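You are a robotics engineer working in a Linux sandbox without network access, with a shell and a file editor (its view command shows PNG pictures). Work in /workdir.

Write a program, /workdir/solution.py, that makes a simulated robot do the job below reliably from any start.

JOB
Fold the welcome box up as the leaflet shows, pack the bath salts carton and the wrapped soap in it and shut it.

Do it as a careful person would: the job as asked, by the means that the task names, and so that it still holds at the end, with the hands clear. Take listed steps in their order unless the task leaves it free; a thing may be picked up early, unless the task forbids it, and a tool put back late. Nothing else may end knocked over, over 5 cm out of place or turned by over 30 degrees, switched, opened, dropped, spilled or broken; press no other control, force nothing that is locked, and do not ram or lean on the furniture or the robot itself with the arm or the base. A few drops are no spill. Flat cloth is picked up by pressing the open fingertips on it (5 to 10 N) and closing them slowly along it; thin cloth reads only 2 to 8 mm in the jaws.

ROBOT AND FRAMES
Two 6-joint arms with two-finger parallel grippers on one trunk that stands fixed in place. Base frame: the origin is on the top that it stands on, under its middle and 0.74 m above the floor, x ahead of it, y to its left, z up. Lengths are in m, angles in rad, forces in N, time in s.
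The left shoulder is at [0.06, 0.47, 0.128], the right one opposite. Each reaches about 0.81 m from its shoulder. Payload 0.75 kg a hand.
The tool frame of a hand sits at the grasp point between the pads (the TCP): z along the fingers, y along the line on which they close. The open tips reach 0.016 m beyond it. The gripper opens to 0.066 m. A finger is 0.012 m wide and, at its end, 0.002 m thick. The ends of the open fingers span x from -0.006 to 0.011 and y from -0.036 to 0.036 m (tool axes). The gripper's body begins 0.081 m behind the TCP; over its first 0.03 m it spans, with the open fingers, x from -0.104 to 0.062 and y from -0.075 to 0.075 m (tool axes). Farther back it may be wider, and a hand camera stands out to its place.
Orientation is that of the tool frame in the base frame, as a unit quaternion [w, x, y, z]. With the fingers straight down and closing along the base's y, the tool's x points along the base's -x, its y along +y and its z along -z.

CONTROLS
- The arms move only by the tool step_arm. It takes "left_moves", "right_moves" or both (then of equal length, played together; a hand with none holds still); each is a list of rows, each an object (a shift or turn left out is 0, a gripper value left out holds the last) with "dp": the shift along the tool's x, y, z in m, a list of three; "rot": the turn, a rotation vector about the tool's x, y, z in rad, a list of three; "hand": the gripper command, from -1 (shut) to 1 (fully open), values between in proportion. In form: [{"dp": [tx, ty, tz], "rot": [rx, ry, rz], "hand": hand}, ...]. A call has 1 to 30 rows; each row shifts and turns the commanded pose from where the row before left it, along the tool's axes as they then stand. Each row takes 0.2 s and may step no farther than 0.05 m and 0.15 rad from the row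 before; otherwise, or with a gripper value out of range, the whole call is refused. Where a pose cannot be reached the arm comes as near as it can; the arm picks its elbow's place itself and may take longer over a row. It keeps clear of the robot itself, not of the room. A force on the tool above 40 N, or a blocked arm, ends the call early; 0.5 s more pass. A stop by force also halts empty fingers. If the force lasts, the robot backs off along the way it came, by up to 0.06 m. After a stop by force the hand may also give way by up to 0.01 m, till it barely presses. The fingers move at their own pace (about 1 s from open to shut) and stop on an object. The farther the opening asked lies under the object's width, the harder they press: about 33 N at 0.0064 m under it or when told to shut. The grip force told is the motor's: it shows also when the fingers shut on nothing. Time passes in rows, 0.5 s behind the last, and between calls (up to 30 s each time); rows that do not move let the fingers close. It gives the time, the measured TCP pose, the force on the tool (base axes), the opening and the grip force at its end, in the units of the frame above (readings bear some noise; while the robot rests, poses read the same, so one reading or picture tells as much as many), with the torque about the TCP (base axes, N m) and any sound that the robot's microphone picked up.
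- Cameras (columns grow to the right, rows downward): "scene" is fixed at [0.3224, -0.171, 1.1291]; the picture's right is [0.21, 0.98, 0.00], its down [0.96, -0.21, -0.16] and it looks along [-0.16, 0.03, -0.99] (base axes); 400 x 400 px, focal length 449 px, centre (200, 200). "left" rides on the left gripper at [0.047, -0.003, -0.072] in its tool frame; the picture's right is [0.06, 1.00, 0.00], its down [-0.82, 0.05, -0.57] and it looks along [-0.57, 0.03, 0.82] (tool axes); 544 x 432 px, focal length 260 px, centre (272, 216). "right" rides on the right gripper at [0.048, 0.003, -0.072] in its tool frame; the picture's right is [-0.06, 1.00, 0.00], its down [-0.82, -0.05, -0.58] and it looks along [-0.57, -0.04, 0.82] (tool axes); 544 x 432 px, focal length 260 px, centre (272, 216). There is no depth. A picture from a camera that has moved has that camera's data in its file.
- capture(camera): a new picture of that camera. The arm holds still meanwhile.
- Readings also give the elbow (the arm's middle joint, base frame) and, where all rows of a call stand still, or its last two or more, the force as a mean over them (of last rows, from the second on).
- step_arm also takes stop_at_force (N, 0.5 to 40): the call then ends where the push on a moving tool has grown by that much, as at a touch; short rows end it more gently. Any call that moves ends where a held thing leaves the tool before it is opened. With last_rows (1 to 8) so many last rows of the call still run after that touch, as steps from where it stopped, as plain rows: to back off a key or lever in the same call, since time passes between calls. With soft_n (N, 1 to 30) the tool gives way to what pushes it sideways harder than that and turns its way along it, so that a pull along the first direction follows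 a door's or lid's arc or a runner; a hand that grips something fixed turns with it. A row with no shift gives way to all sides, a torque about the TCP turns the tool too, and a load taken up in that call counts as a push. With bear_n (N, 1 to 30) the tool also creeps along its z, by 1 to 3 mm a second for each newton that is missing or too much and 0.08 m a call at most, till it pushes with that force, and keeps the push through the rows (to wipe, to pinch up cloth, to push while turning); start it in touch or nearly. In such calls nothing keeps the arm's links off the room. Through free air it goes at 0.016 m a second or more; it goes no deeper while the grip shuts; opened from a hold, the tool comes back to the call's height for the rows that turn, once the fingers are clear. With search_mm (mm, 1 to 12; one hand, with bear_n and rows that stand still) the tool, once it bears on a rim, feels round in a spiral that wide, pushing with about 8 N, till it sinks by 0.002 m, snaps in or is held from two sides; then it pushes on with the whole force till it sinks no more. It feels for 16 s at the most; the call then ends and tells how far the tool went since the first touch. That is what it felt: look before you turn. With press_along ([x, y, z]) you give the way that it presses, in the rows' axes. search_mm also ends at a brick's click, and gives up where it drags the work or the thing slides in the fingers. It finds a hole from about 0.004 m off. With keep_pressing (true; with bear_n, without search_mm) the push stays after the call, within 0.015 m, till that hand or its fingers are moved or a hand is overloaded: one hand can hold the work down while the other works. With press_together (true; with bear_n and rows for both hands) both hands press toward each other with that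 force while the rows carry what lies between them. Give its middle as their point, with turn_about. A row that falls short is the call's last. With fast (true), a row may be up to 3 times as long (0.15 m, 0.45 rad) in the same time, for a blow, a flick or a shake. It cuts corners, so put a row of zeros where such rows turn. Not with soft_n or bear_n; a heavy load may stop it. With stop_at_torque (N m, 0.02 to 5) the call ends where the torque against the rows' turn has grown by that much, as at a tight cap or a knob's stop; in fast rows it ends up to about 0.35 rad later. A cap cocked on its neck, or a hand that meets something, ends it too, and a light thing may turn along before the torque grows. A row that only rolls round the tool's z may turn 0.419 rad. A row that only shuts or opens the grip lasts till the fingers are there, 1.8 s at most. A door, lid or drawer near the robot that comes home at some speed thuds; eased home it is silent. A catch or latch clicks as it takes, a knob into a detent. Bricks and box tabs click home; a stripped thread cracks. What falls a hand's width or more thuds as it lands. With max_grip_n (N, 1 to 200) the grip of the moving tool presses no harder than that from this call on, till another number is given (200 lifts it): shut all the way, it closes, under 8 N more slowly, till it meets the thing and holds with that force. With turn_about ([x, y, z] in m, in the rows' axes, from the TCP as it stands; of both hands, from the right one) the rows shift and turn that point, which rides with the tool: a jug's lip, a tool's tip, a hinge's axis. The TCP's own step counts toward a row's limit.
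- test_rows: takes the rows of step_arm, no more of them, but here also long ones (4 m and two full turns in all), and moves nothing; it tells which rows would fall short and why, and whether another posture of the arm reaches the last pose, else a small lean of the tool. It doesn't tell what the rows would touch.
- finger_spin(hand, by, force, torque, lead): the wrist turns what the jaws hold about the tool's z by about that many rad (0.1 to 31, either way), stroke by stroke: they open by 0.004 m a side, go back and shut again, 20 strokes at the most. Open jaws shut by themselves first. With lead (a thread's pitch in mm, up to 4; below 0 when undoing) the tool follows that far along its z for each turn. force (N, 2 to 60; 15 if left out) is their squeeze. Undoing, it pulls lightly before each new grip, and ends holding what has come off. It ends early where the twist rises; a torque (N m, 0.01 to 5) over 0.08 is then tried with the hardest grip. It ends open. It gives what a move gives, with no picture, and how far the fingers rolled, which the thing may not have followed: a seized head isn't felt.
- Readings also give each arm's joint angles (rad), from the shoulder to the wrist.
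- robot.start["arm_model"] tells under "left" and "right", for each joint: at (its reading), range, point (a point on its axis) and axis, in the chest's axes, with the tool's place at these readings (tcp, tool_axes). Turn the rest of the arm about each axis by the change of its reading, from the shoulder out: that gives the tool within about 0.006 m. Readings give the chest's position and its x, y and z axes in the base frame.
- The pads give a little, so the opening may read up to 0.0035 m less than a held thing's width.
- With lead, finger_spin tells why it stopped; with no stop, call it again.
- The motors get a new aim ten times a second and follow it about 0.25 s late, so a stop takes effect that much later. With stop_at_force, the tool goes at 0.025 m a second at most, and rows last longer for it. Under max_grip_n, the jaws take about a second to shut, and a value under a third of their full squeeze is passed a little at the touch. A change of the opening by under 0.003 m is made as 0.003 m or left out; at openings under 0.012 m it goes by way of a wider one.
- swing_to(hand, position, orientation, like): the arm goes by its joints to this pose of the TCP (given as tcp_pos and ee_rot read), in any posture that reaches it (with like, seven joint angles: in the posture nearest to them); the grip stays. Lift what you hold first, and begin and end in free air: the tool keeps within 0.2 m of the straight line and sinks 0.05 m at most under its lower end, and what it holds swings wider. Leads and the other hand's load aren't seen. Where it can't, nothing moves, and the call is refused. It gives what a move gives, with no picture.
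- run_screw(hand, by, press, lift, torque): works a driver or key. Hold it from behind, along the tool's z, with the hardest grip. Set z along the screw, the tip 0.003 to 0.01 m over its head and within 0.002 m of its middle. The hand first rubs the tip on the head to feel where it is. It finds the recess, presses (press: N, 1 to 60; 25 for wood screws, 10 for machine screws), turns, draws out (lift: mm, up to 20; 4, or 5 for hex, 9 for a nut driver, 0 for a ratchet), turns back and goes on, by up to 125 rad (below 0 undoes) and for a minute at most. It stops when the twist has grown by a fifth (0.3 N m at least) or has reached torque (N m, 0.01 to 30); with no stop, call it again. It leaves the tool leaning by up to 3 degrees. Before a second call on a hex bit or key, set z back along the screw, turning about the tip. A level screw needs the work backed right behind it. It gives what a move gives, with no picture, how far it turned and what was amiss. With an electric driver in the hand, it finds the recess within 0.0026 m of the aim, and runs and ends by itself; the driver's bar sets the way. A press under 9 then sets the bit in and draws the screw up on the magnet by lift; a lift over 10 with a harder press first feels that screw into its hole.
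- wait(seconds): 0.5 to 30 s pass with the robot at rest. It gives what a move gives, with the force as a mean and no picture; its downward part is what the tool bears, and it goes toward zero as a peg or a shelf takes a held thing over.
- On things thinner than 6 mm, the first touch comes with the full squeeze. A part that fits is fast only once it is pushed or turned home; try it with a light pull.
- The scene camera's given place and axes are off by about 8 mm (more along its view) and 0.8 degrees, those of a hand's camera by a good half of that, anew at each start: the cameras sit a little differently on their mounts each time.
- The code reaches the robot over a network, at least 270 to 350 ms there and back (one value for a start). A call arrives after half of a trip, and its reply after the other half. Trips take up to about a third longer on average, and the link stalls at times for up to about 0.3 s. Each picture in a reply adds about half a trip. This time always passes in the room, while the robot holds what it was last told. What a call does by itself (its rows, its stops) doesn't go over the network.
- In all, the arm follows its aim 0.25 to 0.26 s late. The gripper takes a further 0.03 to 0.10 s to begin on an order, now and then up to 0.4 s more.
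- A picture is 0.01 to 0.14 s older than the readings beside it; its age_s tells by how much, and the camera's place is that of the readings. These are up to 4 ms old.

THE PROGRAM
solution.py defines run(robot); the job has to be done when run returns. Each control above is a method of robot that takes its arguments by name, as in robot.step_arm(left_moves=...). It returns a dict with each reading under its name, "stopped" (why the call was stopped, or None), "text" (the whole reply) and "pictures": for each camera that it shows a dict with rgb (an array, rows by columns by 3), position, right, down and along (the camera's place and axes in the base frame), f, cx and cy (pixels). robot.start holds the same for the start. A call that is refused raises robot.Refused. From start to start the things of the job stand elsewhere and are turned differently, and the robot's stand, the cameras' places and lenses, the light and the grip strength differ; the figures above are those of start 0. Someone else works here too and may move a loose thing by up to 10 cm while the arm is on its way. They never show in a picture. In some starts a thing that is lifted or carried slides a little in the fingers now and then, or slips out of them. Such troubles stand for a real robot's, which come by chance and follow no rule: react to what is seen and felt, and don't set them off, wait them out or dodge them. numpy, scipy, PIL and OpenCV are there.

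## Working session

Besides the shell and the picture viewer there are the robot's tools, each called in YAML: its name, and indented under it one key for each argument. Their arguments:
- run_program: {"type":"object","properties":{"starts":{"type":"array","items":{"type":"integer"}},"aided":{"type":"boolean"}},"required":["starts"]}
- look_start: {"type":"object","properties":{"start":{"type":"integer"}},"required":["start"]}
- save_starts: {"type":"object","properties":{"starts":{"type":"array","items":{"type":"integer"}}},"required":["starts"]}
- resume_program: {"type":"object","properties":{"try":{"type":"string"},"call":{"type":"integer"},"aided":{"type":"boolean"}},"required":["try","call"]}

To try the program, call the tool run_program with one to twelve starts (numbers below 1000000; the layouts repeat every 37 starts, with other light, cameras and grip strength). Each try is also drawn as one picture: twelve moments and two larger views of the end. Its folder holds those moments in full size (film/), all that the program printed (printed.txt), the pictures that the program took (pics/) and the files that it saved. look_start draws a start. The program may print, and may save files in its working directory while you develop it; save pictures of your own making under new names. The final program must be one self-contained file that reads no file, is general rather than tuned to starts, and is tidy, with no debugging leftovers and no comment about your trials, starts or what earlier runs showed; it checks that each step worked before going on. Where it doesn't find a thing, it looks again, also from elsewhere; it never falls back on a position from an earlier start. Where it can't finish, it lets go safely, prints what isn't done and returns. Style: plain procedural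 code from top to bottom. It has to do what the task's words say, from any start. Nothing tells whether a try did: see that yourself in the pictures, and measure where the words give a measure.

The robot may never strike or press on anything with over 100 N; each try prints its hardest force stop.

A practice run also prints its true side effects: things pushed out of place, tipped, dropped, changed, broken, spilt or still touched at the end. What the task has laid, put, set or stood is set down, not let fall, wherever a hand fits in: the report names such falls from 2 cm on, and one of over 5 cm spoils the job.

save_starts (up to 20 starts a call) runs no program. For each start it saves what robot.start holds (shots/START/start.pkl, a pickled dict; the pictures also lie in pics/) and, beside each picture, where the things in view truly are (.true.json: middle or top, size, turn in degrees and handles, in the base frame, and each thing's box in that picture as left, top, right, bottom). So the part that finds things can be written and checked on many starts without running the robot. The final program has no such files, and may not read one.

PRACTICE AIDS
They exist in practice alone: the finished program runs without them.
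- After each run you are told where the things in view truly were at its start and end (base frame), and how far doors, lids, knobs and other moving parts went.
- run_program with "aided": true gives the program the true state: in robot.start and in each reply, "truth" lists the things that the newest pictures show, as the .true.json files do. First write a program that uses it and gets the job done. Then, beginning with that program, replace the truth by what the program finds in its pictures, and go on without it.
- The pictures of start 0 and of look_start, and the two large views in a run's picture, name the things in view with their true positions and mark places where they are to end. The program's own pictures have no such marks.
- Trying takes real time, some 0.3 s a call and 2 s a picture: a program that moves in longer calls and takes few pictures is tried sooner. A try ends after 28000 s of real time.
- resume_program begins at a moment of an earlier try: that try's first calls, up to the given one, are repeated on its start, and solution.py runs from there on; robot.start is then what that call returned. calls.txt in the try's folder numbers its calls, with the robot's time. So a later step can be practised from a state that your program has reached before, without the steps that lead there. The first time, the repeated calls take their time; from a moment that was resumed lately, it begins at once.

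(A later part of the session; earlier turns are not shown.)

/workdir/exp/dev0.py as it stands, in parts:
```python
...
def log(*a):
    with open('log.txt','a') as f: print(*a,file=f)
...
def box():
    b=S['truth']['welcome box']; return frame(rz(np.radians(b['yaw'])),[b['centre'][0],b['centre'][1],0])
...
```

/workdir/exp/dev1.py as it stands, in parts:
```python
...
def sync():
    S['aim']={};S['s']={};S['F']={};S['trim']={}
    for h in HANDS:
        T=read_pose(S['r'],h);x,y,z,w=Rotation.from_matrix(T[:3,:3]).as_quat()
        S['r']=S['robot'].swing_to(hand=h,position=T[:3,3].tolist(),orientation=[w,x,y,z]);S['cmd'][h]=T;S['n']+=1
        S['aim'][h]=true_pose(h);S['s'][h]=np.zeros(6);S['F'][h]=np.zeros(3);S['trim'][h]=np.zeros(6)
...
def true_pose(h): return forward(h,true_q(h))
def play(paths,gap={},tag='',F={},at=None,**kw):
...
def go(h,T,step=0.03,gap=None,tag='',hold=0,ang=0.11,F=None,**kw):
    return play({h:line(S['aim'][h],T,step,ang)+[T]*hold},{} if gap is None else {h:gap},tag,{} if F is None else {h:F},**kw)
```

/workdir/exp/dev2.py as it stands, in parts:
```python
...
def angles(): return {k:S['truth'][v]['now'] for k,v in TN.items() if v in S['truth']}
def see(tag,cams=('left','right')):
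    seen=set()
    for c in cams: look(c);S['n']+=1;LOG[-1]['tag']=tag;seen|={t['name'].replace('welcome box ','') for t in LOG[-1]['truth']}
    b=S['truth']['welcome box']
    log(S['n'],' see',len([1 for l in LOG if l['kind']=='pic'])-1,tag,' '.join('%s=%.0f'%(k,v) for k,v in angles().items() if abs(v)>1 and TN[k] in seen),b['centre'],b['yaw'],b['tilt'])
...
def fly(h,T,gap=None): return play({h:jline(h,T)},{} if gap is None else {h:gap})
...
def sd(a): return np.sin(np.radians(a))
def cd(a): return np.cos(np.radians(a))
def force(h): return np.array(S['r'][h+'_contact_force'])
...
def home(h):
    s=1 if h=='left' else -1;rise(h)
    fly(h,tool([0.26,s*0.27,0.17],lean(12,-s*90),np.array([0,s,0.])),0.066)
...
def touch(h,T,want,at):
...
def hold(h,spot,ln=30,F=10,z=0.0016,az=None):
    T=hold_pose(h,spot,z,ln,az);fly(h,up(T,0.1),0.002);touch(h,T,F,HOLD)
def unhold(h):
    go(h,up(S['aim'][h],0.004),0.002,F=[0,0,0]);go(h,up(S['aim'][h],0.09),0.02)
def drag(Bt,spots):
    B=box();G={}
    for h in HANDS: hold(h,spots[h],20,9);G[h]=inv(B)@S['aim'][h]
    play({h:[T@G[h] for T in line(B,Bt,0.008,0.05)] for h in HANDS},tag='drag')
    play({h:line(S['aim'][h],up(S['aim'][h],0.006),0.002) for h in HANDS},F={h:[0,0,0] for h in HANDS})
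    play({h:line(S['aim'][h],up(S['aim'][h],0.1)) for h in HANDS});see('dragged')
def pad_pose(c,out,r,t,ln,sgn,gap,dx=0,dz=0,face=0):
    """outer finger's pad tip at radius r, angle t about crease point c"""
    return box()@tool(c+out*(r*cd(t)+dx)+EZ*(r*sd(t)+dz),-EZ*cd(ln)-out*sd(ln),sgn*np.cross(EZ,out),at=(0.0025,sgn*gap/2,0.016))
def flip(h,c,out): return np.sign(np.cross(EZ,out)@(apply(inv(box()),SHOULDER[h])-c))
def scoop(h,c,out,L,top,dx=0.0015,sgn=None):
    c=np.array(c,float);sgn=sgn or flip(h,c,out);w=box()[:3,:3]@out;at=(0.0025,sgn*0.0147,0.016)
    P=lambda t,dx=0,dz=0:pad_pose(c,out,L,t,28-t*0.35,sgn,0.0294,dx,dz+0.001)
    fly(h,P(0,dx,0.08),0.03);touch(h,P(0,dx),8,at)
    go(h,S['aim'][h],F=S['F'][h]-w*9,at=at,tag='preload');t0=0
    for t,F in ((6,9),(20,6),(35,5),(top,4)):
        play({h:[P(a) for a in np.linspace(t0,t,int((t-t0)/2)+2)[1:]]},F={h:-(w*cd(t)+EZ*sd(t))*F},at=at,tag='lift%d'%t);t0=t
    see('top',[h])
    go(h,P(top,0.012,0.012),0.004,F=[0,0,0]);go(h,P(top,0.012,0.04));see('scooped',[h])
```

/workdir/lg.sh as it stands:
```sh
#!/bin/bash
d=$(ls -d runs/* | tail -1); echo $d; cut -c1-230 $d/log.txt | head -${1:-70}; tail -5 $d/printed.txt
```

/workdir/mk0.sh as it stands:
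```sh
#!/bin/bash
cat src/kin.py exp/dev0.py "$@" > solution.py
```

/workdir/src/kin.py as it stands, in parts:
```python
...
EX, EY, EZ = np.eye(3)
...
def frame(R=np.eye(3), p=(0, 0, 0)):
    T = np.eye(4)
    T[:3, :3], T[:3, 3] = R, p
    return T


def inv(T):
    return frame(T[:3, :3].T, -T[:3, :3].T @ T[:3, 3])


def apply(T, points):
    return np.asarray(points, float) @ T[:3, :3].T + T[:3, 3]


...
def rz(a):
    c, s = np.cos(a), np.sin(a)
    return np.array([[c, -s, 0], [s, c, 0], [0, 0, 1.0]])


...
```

run_program:
  starts: [12]
  aided: true

```text
start 12: the program ran to its end; ended at 626 s after 470 calls; force stops 1, the hardest at 40 N; side effects: hk gift is still touched; picture: runs/022_start12/film.png
truly, at the start (base frame, m): welcome box middle [0.215, 0.034, 0.001], turned 98.0 degrees; bath salts carton middle [0.115, -0.314, 0.009], turned -32.0 degrees; welcome box inside top [0.212, 0.034, 0.002], turned 98.0 degrees; wrapped soap middle [0.015, -0.176, 0.009], turned -127.0 degrees; welcome box left inner wall middle [0.24, -0.14, 0.001], turned to 0.0 degrees (shut 90.0, open 0.0); welcome box left wall top middle [0.236, -0.11, 0.001], turned to 0.0 degrees (shut 90.0, open 0.0); welcome box left outer wall middle [0.231, -0.079, 0.001], turned to -0.0 degrees (shut 90.0, open 0.0); welcome box right inner wall middle [0.191, 0.208, 0.001], turned to 0.0 degrees (shut 90.0, open 0.0); welcome box left front ear middle [0.313, -0.061, 0.001], turned to -0.0 degrees (shut 90.0, open 0.0); welcome box right front ear middle [0.283, 0.153, 0.001], turned to -0.0 degrees (shut 90.0, open 0.0); welcome box left back ear middle [0.148, -0.084, 0.001], turned to 0.0 degrees (shut 90.0, open 0.0); welcome box right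 wall top middle [0.195, 0.178, 0.001], turned to 0.0 degrees (shut 90.0, open 0.0)
truly, at the end (base frame, m): welcome box middle [0.289, -0.005, 0.001], turned 45.0 degrees; bath salts carton middle [0.115, -0.314, 0.009], turned -32.0 degrees; welcome box inside top [0.286, -0.002, 0.002], turned 45.0 degrees; wrapped soap middle [0.015, -0.176, 0.009], turned -127.0 degrees; welcome box tuck flap middle [0.114, 0.171, 0.002], turned to 1.4 degrees (shut 90.0, open 0.0); welcome box back wall middle [0.229, 0.055, 0.001], turned to 0.0 degrees (shut 90.0, open 0.0); welcome box left back ear middle [0.153, -0.022, 0.001], turned to 0.4 degrees (shut 90.0, open 0.0); welcome box left outer wall middle [0.207, -0.086, 0.001], turned to 0.3 degrees (shut 90.0, open 0.0); welcome box lid middle [0.171, 0.114, 0.001], turned to 0.3 degrees (shut 90.0, open 0.0); welcome box left lid wing middle [0.099, 0.046, 0.002], turned to 0.7 degrees (shut 90.0, open 0.0); welcome box left wall top middle [0.185, -0.107, 0.001], turned to 0.0 degrees (shut 90.0, open 0.0); welcome box front wall middle [0.348, -0.065, 0.001], turned to 0.6 degrees (shut 90.0, open 0.0); welcome box right back ear middle [0.307, 0.13, 0.001], turned to 0.1 degrees (shut 90.0, open 0.0); welcome box left front ear middle [0.27, -0.14, 0.001], turned to 0.2 degrees (shut 90.0, open 0.0); welcome box left inner wall middle [0.164, -0.129, 0.002], turned to -0.0 degrees (shut 90.0, open 0.0); welcome box right outer wall middle [0.37, 0.075, 0.001], turned to 0.0 degrees (shut 90.0, open 0.0)
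truly, parts that move: welcome box left inner wall turns from 90 (shut) to 0 (open) degrees: 0 at the start, 0 to 0 on the way, -0 at the end; welcome box left wall top turns from 90 (shut) to 0 (open) degrees: 0 at the start, 0 to 0 on the way, 0 at the end; welcome box left outer wall turns from 90 (shut) to 0 (open) degrees: -0 at the start, -0.1 to 0.3 on the way, 0.3 at the end; welcome box right inner wall turns from 90 (shut) to 0 (open) degrees: 0 at the start, 0 to 0 on the way, -0 at the end; welcome box left front ear turns from 90 (shut) to 0 (open) degrees: -0 at the start, -0.1 to 0.2 on the way, 0.2 at the end; welcome box right front ear turns from 90 (shut) to 0 (open) degrees: -0 at the start, -0 to 0.1 on the way, -0 at the end; welcome box left back ear turns from 90 (shut) to 0 (open) degrees: 0 at the start, 0 to 0.5 on the way, 0.4 at the end; welcome box right wall top turns from 90 (shut) to 0 (open) degrees: 0 at the start, 0 to 0.6 on the way, 0.4 at the end
```

```bash
cd /workdir && ./lg.sh
```

```text
runs/022_start12
20 drag l tip [  15.6 -165.6    2.6] err [ 2.4  0.8 -1. ] 0.3deg F [5. 4. 5.] gap 1.6 0.0
20 drag r tip [-171.8   -6.5    3.9] err [-2.9 -5.7  1.2] 0.9deg F [-4. -1.  7.] gap 3.0 0.0
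24  see 1 dragged  [0.281, -0.005, 0.001] 42.0 0
front pad ln 0 pr 10 F 5 ro 0: (2.7 1.6 F0 16) (2.2 1.7 F5 12) (-22.1 7.6 F0 -2) (-22.0 17.3 F0 -3) -0 0
front pad ln 10 pr 10 F 5 ro 0: (3.4 0.1 F-1 12) (2.9 0.2 F6 15) (-22.8 8.1 F0 -3) (-22.3 18.2 F-0 -3) -0 0
front pad ln 20 pr 10 F 5 ro 0: (4.1 0.6 F2 15) (3.9 0.7 F5 15) (-20.4 9.2 F-0 -2) (-21.7 18.6 F-0 -3) -0 0
front pad ln 35 pr 10 F 5 ro 0: (3.5 0.9 F0 10) (3.2 1.1 F6 13) (-1.6 7.1 F6 -3) (-2.6 16.5 F7 -1) 2 -1
front pad ln 0 pr 20 F 5 ro 0: (2.6 1.6 F0 23) (2.2 1.5 F6 20) (-21.9 6.9 F-1 -2) (-22.8 17.3 F-1 -2) -0 0
front pad ln 10 pr 20 F 5 ro 0: (3.3 0.0 F1 21) (3.0 0.1 F5 23) (-22.8 8.5 F-1 -2) (-23.0 18.0 F-1 -2) -0 0
front pad ln 20 pr 20 F 5 ro 0: (3.6 0.1 F1 21) (3.3 0.2 F7 24) (-22.2 8.7 F0 -2) (-22.6 17.8 F0 -2) -0 0
front pad ln 35 pr 20 F 5 ro 0: (5.3 0.4 F1 20) (4.9 0.6 F6 20) (-21.2 7.9 F0 -2) (-21.8 19.5 F-0 -2) -0 0
front pad ln 0 pr 10 F 9 ro 0: (2.7 1.9 F0 14) (1.4 1.8 F11 12) (-38.0 8.9 F-1 -2) (-38.7 17.7 F-1 -2) 0 0
front pad ln 10 pr 10 F 9 ro 0: (3.3 0.1 F1 13) (2.6 0.3 F9 14) (-2.2 6.3 F12 -2) (-40.0 18.1 F-0 -3) 1 -1
front pad ln 20 pr 10 F 9 ro 0: (3.5 0.5 F1 15) (2.8 0.7 F10 14) (-2.6 7.7 F10 -2) (-3.6 17.4 F10 -2) 3 -1
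front pad ln 35 pr 10 F 9 ro 0: (3.7 0.8 F1 13) (3.1 1.2 F11 16) (-1.2 9.4 F12 -2) (-2.6 17.6 F11 -2) 12 -1
front pad ln 0 pr 20 F 9 ro 0: (2.8 1.5 F-0 21) (2.1 1.4 F12 22) (-38.5 8.0 F-0 -3) (-40.7 17.7 F-1 -2) -0 0
front pad ln 10 pr 20 F 9 ro 0: (3.7 0.1 F1 23) (2.8 -0.1 F10 24) (-1.5 7.0 F12 -2) (-3.2 17.1 F12 -2) 12 0
front pad ln 20 pr 20 F 9 ro 0: (3.9 0.3 F1 20) (3.2 0.6 F10 22) (-1.5 6.8 F13 -2) (-40.8 20.2 F-0 -1) 1 0
front pad ln 35 pr 20 F 9 ro 0: (4.0 0.5 F1 20) (3.7 0.8 F12 23) (-1.2 7.6 F13 -1) (-2.9 18.9 F11 -1) 12 0
tuck pad ln 0 pr 10 F 5 ro 0: (3.7 2.4 F0 14) (3.4 2.3 F6 14) (-8.8 8.0 F1 -2) (-10.5 16.9 F-0 -2) -0 0
tuck pad ln 10 pr 10 F 5 ro 0: (3.4 1.0 F2 13) (3.2 1.0 F4 12) (1.4 4.6 F7 -3) (0.4 14.6 F8 -1) 1 -1
tuck pad ln 20 pr 10 F 5 ro 0: (3.7 1.3 F3 16) (3.6 1.3 F4 13) (1.5 5.8 F9 -2) (0.9 13.9 F8 -4) 1 -1
tuck pad ln 35 pr 10 F 5 ro 0: (3.5 1.9 F3 12) (3.5 1.8 F2 12) (-5.9 8.8 F0 -2) (-7.4 17.7 F1 -2) 0 0
tuck pad ln 0 pr 20 F 5 ro 0: (3.0 1.9 F3 29) (3.0 1.9 F6 26) (-8.4 8.9 F-1 -1) (-11.3 16.6 F1 -2) -0 0
tuck pad ln 10 pr 20 F 5 ro 0: (3.5 0.8 F1 23) (3.3 0.7 F5 22) (1.9 5.0 F8 -3) (0.9 13.1 F10 -3) 0 0
tuck pad ln 20 pr 20 F 5 ro 0: (3.8 1.1 F1 22) (3.6 1.1 F5 23) (1.2 5.5 F9 -3) (0.5 13.0 F10 -2) 1 -1
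tuck pad ln 35 pr 20 F 5 ro 0: (3.9 1.6 F7 22) (4.0 1.6 F6 23) (1.2 5.9 F9 -2) (0.5 13.8 F9 -2) 5 -1
tuck pad ln 0 pr 10 F 9 ro 0: (3.3 2.2 F2 16) (1.4 2.1 F8 10) (-15.6 9.3 F1 -2) (-18.3 18.8 F-0 -3) -0 0
tuck pad ln 10 pr 10 F 9 ro 0: (3.3 1.0 F2 13) (2.6 1.3 F8 9) (0.6 5.4 F12 -3) (-0.6 14.1 F14 -2) -0 -1
tuck pad ln 20 pr 10 F 9 ro 0: (3.4 1.4 F5 18) (3.1 1.5 F9 16) (1.3 5.8 F12 -2) (0.3 14.6 F14 -3) 1 -1
tuck pad ln 35 pr 10 F 9 ro 0: (4.3 1.4 F-2 10) (3.7 1.9 F11 15) (1.3 6.5 F13 -2) (-0.9 15.4 F14 -1) 13 -1
tuck pad ln 0 pr 20 F 9 ro 0: (3.0 2.0 F2 26) (2.9 2.0 F12 26) (-16.6 9.5 F0 -2) (-18.1 18.1 F-0 -3) -0 0
tuck pad ln 10 pr 20 F 9 ro 0: (2.5 1.5 F-2 25) (1.8 1.5 F8 21) (1.1 4.5 F13 -3) (-1.0 14.1 F13 -2) 13 0
tuck pad ln 20 pr 20 F 9 ro 0: (3.9 1.2 F2 25) (3.1 1.0 F8 22) (1.4 4.9 F13 -3) (-14.6 19.8 F0 -2) 1 -1
403   ! ['stopped in row 5 (right hand): the force on the tool passed its limit at 40 N (the readings are from after the stop); the commanded pose is now the measured one']
ABORT
406  see 68 abort tuck=1 [0.289, -0.005, 0.001] 45.0 0
```

```bash
cd /workdir && python3 - <<'EOF'
s=open('/workdir/exp/dev2.py').read()
s=s[:s.index('def scoop(')]
s+='''def scoop(h,c,out,L,top,dx=0.0012,sgn=None):
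    c=np.array(c,float);sgn=sgn or flip(h,c,out);B=box();w=B[:3,:3]@out;at=(0.0025,sgn*0.0147,0.016)
    P=lambda t,dx=0,dz=0:pad_pose(c,out,L,t,30-max(t-30,0)*0.4,sgn,0.0294,dx,dz+0.001)
    def rep():
        p=apply(inv(B)@true_pose(h),at)-c-0.001*EZ;f=force(h);return ' (%.1f %.0fd F%.0f %.0f)'%((np.hypot(p@out,p[2])-L)*1000,np.degrees(np.arctan2(p[2],p@out)),f@w,f[2])
    fly(h,P(0,dx,0.06),0.03);touch(h,P(0,dx),10,at);txt=rep()
    go(h,S['aim'][h],F=S['F'][h]-w*np.clip(8-force(h)@w,0,8),at=at);t0=0;txt+=rep()
    for t,F in ((4,7),(15,5),(30,4.5),(45,4),(top,4)):
        play({h:[P(a) for a in np.linspace(t0,t,int((t-t0)/1.5)+3)[1:]]},F={h:-(w*cd(t)+EZ*sd(t)*0.5)*F},at=at);t0=t;txt+=rep()
    log(S['n'],'scoop',txt);see('top',[h])
    go(h,P(top,0.012,0.012),0.004,F=[0,0,0]);go(h,P(top,0.012,0.04));see('scooped',[h])
'''
open('/workdir/exp/dev2.py','w').write(s)
EOF
cat > exp/e13.py <<'EOF'
def main(robot):
    sync()
    home('left');home('right')
    drag(frame(rz(np.radians(33)),[0.275,0.0,0]),{'left':[0.13,0],'right':[-0.11,-0.085]});home('right');home('left')
    hold('left',[-0.03,0.045],30,15)
    h='right';c=np.array([-0.03,-0.056,0]);L=0.0568
    for k in range(4):
        scoop(h,c,-EY,L,55)
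        if angles()['front']>15: break
    sgn=flip(h,c,-EY)
    def C(t,dx=0,dz=0):
        ln=np.clip(30-(t-30)*0.3,0,30);d=0.014
        if t+ln<=90: return pad_pose(c,-EY,L,t,ln,sgn,0.0654,dx+0.001,dz)@frame(p=[0,0,d])
        return pad_pose(c,-EY,L-d,t,ln,sgn,0.0654,dx+0.001,dz)
    unhold('left');hold('left',[0.11,0],30,10)
    go(h,C(25,0.006,0.03),0.01,gap=0.066,hold=2);go(h,C(25,0.004),0.005);t0=25
    for t in (60,110):
        play({h:[C(a) for a in np.arange(t0+5,t+1,5)]},tag='carry');t0=t;see('c%d'%t,[h])
    play({h:[C(a) for a in (100,90,80,75)]});go(h,C(75,0,0.06));see('rel');unhold('left');home('right');home('left');see('end')
    hold('right',[-0.03,0.125],25,15)
    for k in range(4):
        scoop('left',[-0.03,0.2226,0],EY,0.0514,55)
        if angles()['tuck']>15: break
    unhold('right');home('right');see('end')
EOF
./mk0.sh src/model.py exp/dev1.py exp/dev2.py exp/e13.py
```

```text
(no output)
```

run_program:
  starts: [12]
  aided: true

```text
start 12: the program ran to its end; ended at 305 s after 173 calls; force stops 0; side effects: none; picture: runs/023_start12/film.png
truly, at the start (base frame, m): welcome box middle [0.215, 0.034, 0.001], turned 98.0 degrees; bath salts carton middle [0.115, -0.314, 0.009], turned -32.0 degrees; welcome box inside top [0.212, 0.034, 0.002], turned 98.0 degrees; wrapped soap middle [0.015, -0.176, 0.009], turned -127.0 degrees; welcome box left inner wall middle [0.24, -0.14, 0.001], turned to 0.0 degrees (shut 90.0, open 0.0); welcome box left wall top middle [0.236, -0.11, 0.001], turned to 0.0 degrees (shut 90.0, open 0.0); welcome box left outer wall middle [0.231, -0.079, 0.001], turned to -0.0 degrees (shut 90.0, open 0.0); welcome box right inner wall middle [0.191, 0.208, 0.001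], turned to 0.0 degrees (shut 90.0, open 0.0); welcome box left front ear middle [0.313, -0.061, 0.001], turned to -0.0 degrees (shut 90.0, open 0.0); welcome box right front ear middle [0.283, 0.153, 0.001], turned to -0.0 degrees (shut 90.0, open 0.0); welcome box left back ear middle [0.148, -0.084, 0.001], turned to 0.0 degrees (shut 90.0, open 0.0); welcome box right wall top middle [0.195, 0.178, 0.001], turned to 0.0 degrees (shut 90.0, open 0.0)
truly, at the end (base frame, m): welcome box middle [0.286, -0.017, 0.001], turned 46.0 degrees; bath salts carton middle [0.115, -0.314, 0.009], turned -32.0 degrees; welcome box inside top [0.284, -0.014, 0.002], turned 46.0 degrees; wrapped soap middle [0.015, -0.176, 0.009], turned -127.0 degrees; welcome box tuck flap middle [0.108, 0.155, 0.001], turned to 0.1 degrees (shut 90.0, open 0.0); welcome box lid middle [0.166, 0.1, 0.001], turned to 0.0 degrees (shut 90.0, open 0.0); welcome box left lid wing middle [0.096, 0.03, 0.001], turned to 0.5 degrees (shut 90.0, open 0.0); welcome box right lid wing middle [0.233, 0.172, 0.001], turned to 0.2 degrees (shut 90.0, open 0.0); welcome box back wall middle [0.226, 0.042, 0.001], turned to -0.1 degrees (shut 90.0, open 0.0); welcome box left front ear middle [0.27, -0.151, 0.01], turned to -0.0 degrees (shut 90.0, open 0.0); welcome box left back ear middle [0.152, -0.037, 0.001], turned to 0.2 degrees (shut 90.0, open 0.0); welcome box left inner wall middle [0.165, -0.143, 0.001], turned to -0.0 degrees (shut 90.0, open 0.0); welcome box right back ear middle [0.302, 0.118, 0.001], turned to 0.1 degrees (shut 90.0, open 0.0); welcome box left wall top middle [0.186, -0.121, 0.001], turned to 0.1 degrees (shut 90.0, open 0.0); welcome box left outer wall middle [0.207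, -0.099, 0.001], turned to 0.0 degrees (shut 90.0, open 0.0); welcome box front wall middle [0.346, -0.074, 0.011], turned to 20.5 degrees (shut 90.0, open 0.0)
truly, parts that move: welcome box left inner wall turns from 90 (shut) to 0 (open) degrees: 0 at the start, 0 to 0 on the way, -0 at the end; welcome box left wall top turns from 90 (shut) to 0 (open) degrees: 0 at the start, 0 to 0.1 on the way, 0.1 at the end; welcome box left outer wall turns from 90 (shut) to 0 (open) degrees: -0 at the start, -0 to 0.1 on the way, 0 at the end; welcome box right inner wall turns from 90 (shut) to 0 (open) degrees: 0 at the start, -0.1 to 0 on the way, -0.1 at the end; welcome box left front ear turns from 90 (shut) to 0 (open) degrees: -0 at the start, -0.1 to -0 on the way, -0 at the end; welcome box right front ear turns from 90 (shut) to 0 (open) degrees: -0 at the start, -0 to 0.1 on the way, 0 at the end; welcome box left back ear turns from 90 (shut) to 0 (open) degrees: 0 at the start, 0 to 0.2 on the way, 0.2 at the end; welcome box right wall top turns from 90 (shut) to 0 (open) degrees: 0 at the start, 0 to 0.6 on the way, 0.5 at the end
```

```bash
cd /workdir && ./lg.sh
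```

```text
runs/023_start12
19 drag l tip [  10.7 -166.2    2.8] err [ 1.4  2.1 -0.8] 0.3deg F [5. 4. 6.] gap 1.8 0.8
19 drag r tip [-167.9    1.     4.1] err [-0.9 -2.6  1.4] 0.3deg F [-3.  0.  3.] gap 3.0 0.5
23  see 1 dragged  [0.288, -0.017, 0.001] 46.0 0
48 scoop  (0.9 -0d F1 10) (0.4 -0d F9 14) (-1.0 4d F10 -3) (-0.6 13d F5 -3) (-0.5 27d F5 -2) (-8.8 53d F0 -2) (-7.2 63d F-1 -1)
49  see 2 top front=7 [0.288, -0.017, 0.001] 46.0 0
52  see 3 scooped front=7 [0.288, -0.017, 0.001] 46.0 0
66 scoop  (2.2 -0d F1 12) (1.8 -0d F10 17) (-18.7 5d F4 -2) (-18.0 20d F1 -4) (-13.8 35d F-0 -5) (-8.3 48d F2 -4) (-6.5 57d F1 -3)
67  see 4 top front=52 back=4 [0.287, -0.018, 0.005] 46.0 4
70  see 5 scooped front=24 [0.287, -0.017, 0.001] 46.0 0
84 carry r tip [-30.7 -49.3  47.5] err [-0.7  0.6 -0.3] 0.2deg F [ 0. -0. -2.] gap 65.8 0.1
85  see 6 c60 front=20 [0.287, -0.016, 0.001] 46.0 0
86 carry r tip [-24.2 -26.6  48.2] err [  5.8 -16.8   4.6] 4.6deg F [-8. -6.  4.] gap 65.8 0.1
87  see 7 c110 front=20 [0.287, -0.016, 0.001] 46.0 0
91  see 9 rel front=20 [0.287, -0.016, 0.001] 46.0 0
98  see 11 end front=20 [0.286, -0.016, 0.001] 46.0 0
117 scoop  (1.2 2d F4 14) (0.9 2d F9 18) (-8.8 9d F0 -1) (-6.5 18d F-0 -2) (-3.9 33d F-0 -3) (-2.4 48d F1 -1) (-1.7 57d F2 -1)
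118  see 12 top front=20 [0.286, -0.015, 0.001] 46.0 0
121  see 13 scooped front=20 [0.286, -0.015, 0.001] 46.0 0
133 scoop  (0.8 2d F3 16) (0.5 2d F9 15) (-8.6 8d F0 -2) (-5.8 18d F-1 -3) (-3.8 33d F0 -2) (-1.6 49d F2 -1) (-2.2 56d F2 -1)
134  see 14 top front=20 [0.287, -0.015, 0.001] 46.0 0
137  see 15 scooped front=20 [0.287, -0.015, 0.001] 46.0 0
148 scoop  (2.6 2d F1 11) (2.2 2d F10 12) (-8.6 8d F-0 -2) (-5.8 18d F-0 -3) (-3.2 33d F0 -2) (-1.4 48d F2 -0) (-1.7 56d F2 -1)
149  see 16 top front=20 [0.287, -0.016, 0.001] 46.0 0
152  see 17 scooped front=20 [0.287, -0.016, 0.001] 46.0 0
163 scoop  (2.0 2d F1 13) (1.6 2d F8 11) (-9.1 8d F1 -1) (-6.7 18d F-0 -3) (-3.6 33d F-0 -2) (-1.5 49d F2 -1) (-2.6 56d F2 -0)
164  see 18 top front=20 [0.287, -0.016, 0.001] 46.0 0
167  see 19 scooped front=20 [0.287, -0.016, 0.001] 46.0 0
173  see 21 end front=20 [0.286, -0.017, 0.001] 46.0 0
```

```bash
cd /workdir && ls && cat src/kin.py && cat src/model.py
```

```text
cal1.pkl
cal1.py
cal2.pkl
cal2.py
cal3.py
cal4.py
cal5.py
cal6.py
dump.py
exp
kinfit.py
lg.sh
mk0.sh
pics
rect0.py
rect1.py
runs
shots
show.py
solution.py
src
start0
tab.py
tab2.py
v
import numpy as np
import cv2
from scipy.spatial.transform import Rotation

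HANDS = ("left", "right")
EX, EY, EZ = np.eye(3)
SHOULDER = {"left": np.array([0.06, 0.47, 0.128]), "right": np.array([0.06, -0.47, 0.128])}
JOINT_SIGNS = {"left": np.array([-1, 1, 1, -1, 1, -1]), "right": np.ones(6)}
UPPER_ARM, FOREARM, WRIST_TO_TCP = np.array([0.05955, 0, 0.3]), 0.3, 0.1998
JOINT_RANGE = np.array([[-3.05, 3.05], [-1.81, 1.22], [0.035, 3.1], [-3.05, 3.05], [-1.83, 2.19], [-3.05, 3.05]])
FULL_GAP = 0.066


def rot(v):
    return cv2.Rodrigues(np.asarray(v, float))[0]


def rotvec(R):
    return Rotation.from_matrix(R).as_rotvec()


def unit(v):
    v = np.asarray(v, float)
    return v / np.linalg.norm(v)


def frame(R=np.eye(3), p=(0, 0, 0)):
    T = np.eye(4)
    T[:3, :3], T[:3, 3] = R, p
    return T


def inv(T):
    return frame(T[:3, :3].T, -T[:3, :3].T @ T[:3, 3])


def apply(T, points):
    return np.asarray(points, float) @ T[:3, :3].T + T[:3, 3]


def turn_about(point, axis, angle):
    R = rot(np.asarray(axis, float) * angle)
    return frame(R, point - R @ point)


def read_pose(reply, hand):
    w, x, y, z = reply[hand + "_ee_rot"]
    return frame(Rotation.from_quat([x, y, z, w]).as_matrix(), reply[hand + "_tcp_pos"])


def read_joints(reply, hand):
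    return np.delete(reply[hand + "_joint angles"], 2) * JOINT_SIGNS[hand]


def rz(a):
    c, s = np.cos(a), np.sin(a)
    return np.array([[c, -s, 0], [s, c, 0], [0, 0, 1.0]])


def ry(a):
    c, s = np.cos(a), np.sin(a)
    return np.array([[c, 0, s], [0, 1.0, 0], [-s, 0, c]])


def forward(hand, q):
    R = rz(q[0]) @ ry(q[1])
    p = SHOULDER[hand] + R @ UPPER_ARM
    R = R @ ry(q[2])
    p = p + R[:, 2] * FOREARM
    R = R @ rz(q[3]) @ ry(q[4]) @ rz(q[5])
    return frame(R, p + R[:, 2] * WRIST_TO_TCP)


def wrap(a):
    return (a + np.pi) % (2 * np.pi) - np.pi


def inverse(hand, T, near=None):
    """Joint angles for a tool pose, in the wrist posture closest to `near`."""
    w = T[:3, 3] - T[:3, 2] * WRIST_TO_TCP - SHOULDER[hand]
    upper, bend = np.linalg.norm(UPPER_ARM), np.arctan2(UPPER_ARM[0], UPPER_ARM[2])
    waist = np.arctan2(w[1], w[0])
    elbow = np.arccos(np.clip((w @ w - upper ** 2 - FOREARM ** 2) / (2 * upper * FOREARM), -1, 1))
    shoulder = np.arctan2(np.hypot(w[0], w[1]), w[2]) - np.arctan2(FOREARM * np.sin(elbow), upper + FOREARM * np.cos(elbow))
    M = (rz(waist) @ ry(shoulder + elbow)).T @ T[:3, :3]
    roll, pitch = np.arctan2(M[1, 2], M[0, 2]), np.arccos(np.clip(M[2, 2], -1, 1))
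    if near is not None and abs(wrap(roll - near[3])) > np.pi / 2:
        roll, pitch = wrap(roll + np.pi), -pitch
    N = (rz(roll) @ ry(pitch)).T @ M
    return np.array([waist, shoulder - bend, elbow + bend, roll, pitch, np.arctan2(N[1, 0], N[0, 0])])


def arm_statics(hand, q):
    """The joints' axes and places, and the torque of the arm's own weight about each."""
    waist = rz(q[0])
    upper = waist @ ry(q[1])
    fore = upper @ ry(q[2])
    rolled = fore @ rz(q[3])
    tool_z = (rolled @ ry(q[4]))[:, 2]
    elbow = upper @ UPPER_ARM
    wrist = elbow + fore[:, 2] * FOREARM
    axes = np.array([EZ, waist[:, 1], waist[:, 1], fore[:, 2], rolled[:, 1], tool_z])
    places = np.array([0 * elbow, 0 * elbow, elbow, wrist, wrist, wrist])
    links = ((2, 0.8, 0.75 * elbow), (3, 1.1, elbow + 0.15 * fore[:, 2]), (5, 1.0, wrist + 0.09 * tool_z))
    torque = np.zeros(6)
    for joints, mass, centre in links:
        torque[:joints] += -9.81 * mass * np.cross(axes[:joints], centre - places[:joints])[:, 2]
    return axes, places + SHOULDER[hand], torque


# ---------------------------------------------------------------- the box
# Box frame: origin under the middle of the floor, x along its length, y toward the lid, z up.

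CARD = 0.0016


def make_panels():
    """Each panel: name, parent, a point and the axis of its crease, its outline on the flat blank."""
    def mirrored(half):
        return half + [(-x, y) for x, y in half[::-1]]
    notch = [(10.5 * np.sin(a), -112.8 + 10.5 * np.cos(a)) for a in np.radians([12, 38, 64, 90])]
    corner = [(52 + 22 * np.cos(a), 252 + 22 * np.sin(a)) for a in np.radians([0, 22, 45, 68, 90])]
    ear = [(83.3, 58.2), (131.5, 58.2), (135.4, 62.2), (135.4, 95.7), (110.3, 109.9), (83.3, 111.5)]
    wing = [(77.5, 115.4), (85, 116.8), (95, 121.4), (105, 130.3), (115, 143.5), (126.7, 162), (126.7, 201.3),
            (77.5, 218.2)]
    table = [("floor", None, (0, 0), EX, mirrored([(85.7, -56), (85.7, 56)])),
             ("front", "floor", (0, -56), -EX, mirrored(notch + [(83.3, -112.8), (83.3, -56)])),
             ("back", "floor", (0, 56), EX, mirrored([(83.3, 56), (83.3, 112.8)])),
             ("lid", "back", (0, 112.8), EX, mirrored([(77.5, 112.8), (77.5, 222.6)])),
             ("tuck", "lid", (0, 222.6), EX, mirrored([(74, 222.6)] + corner))]
    for s, side in ((1, "+"), (-1, "-")):
        for name, parent, x, outline in (
                ("front ear", "front", 83.3, [(x, -y) for x, y in ear[::-1]]),
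                ("back ear", "back", 83.3, ear),
                ("wing", "lid", 77.5, wing),
                ("outer", "floor", 85.7, [(85.7, -56.8), (142.8, -56.8), (142.8, 56.8), (85.7, 56.8)]),
                ("rim", "outer" + side, 142.8, [(142.8, -54), (147.6, -54), (147.6, 54), (142.8, 54)]),
                ("inner", "rim" + side, 147.6, [(147.6, -53.5), (203.3, -51), (203.3, 51), (147.6, 53.5)])):
            table.append((name + side, parent, (s * x, 0), -s * EY, [(s * x, y) for x, y in outline[::s]]))
    return {name: {"parent": parent, "pivot": np.array([x / 1000, y / 1000, CARD / 2]), "axis": axis,
                   "outline": np.array(outline) / 1000} for name, parent, (x, y), axis, outline in table}


def inside(outline, points):
    a, b = outline, np.roll(outline, -1, 0)
    x, y = points[:, :1], points[:, 1:2]
    crossed = (a[:, 1] > y) != (b[:, 1] > y)
    at = a[:, 0] + (y - a[:, 1]) * (b[:, 0] - a[:, 0]) / (b[:, 1] - a[:, 1] + 1e-12)
    return (crossed & (x < at)).sum(1) % 2 == 1


def make_edges():
    """Points along the panels' outlines and the floor's slots: panel, place, direction, cut or creased."""
    loops = [(k, panel["outline"]) for k, panel in enumerate(PANELS.values())]
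    slot = np.array([(-1.8, -12), (-1.8, 12), (1.8, 12), (1.8, -12)])
    slots = [(0, (slot + (x, y)) / 1000) for x in (-81.3, 81.3) for y in (-29.7, 29.7)]
    rows = []
    for k, outline in loops + slots:
        for a, b in zip(outline, np.roll(outline, -1, 0)):
            count = max(1, round(np.linalg.norm(b - a) / 0.004))
            rows += [(k, *(a + (b - a) * (i + 0.5) / count), CARD / 2, *unit(b - a), 0) for i in range(count)]
    rows = np.array(rows)
    panel, place, along = rows[:, 0].astype(int), rows[:, 1:4], rows[:, 4:]
    beyond = place + 0.0004 * np.cross(along, EZ)
    creased = np.any([inside(outline, beyond) & (panel != k) for k, outline in loops], 0)
    return {"panel": panel, "place": place, "along": along, "creased": creased}


PANELS = make_panels()
NAMES = list(PANELS)
EDGES = make_edges()


def panel_frames(angles):
    """Where each panel is carried from its place on the flat blank, for fold angles in degrees."""
    frames = {"floor": np.eye(4)}
    for name in NAMES[1:]:
        panel = PANELS[name]
        frames[name] = frames[panel["parent"]] @ turn_about(panel["pivot"], panel["axis"], np.radians(angles.get(name, 0)))
    return frames
```

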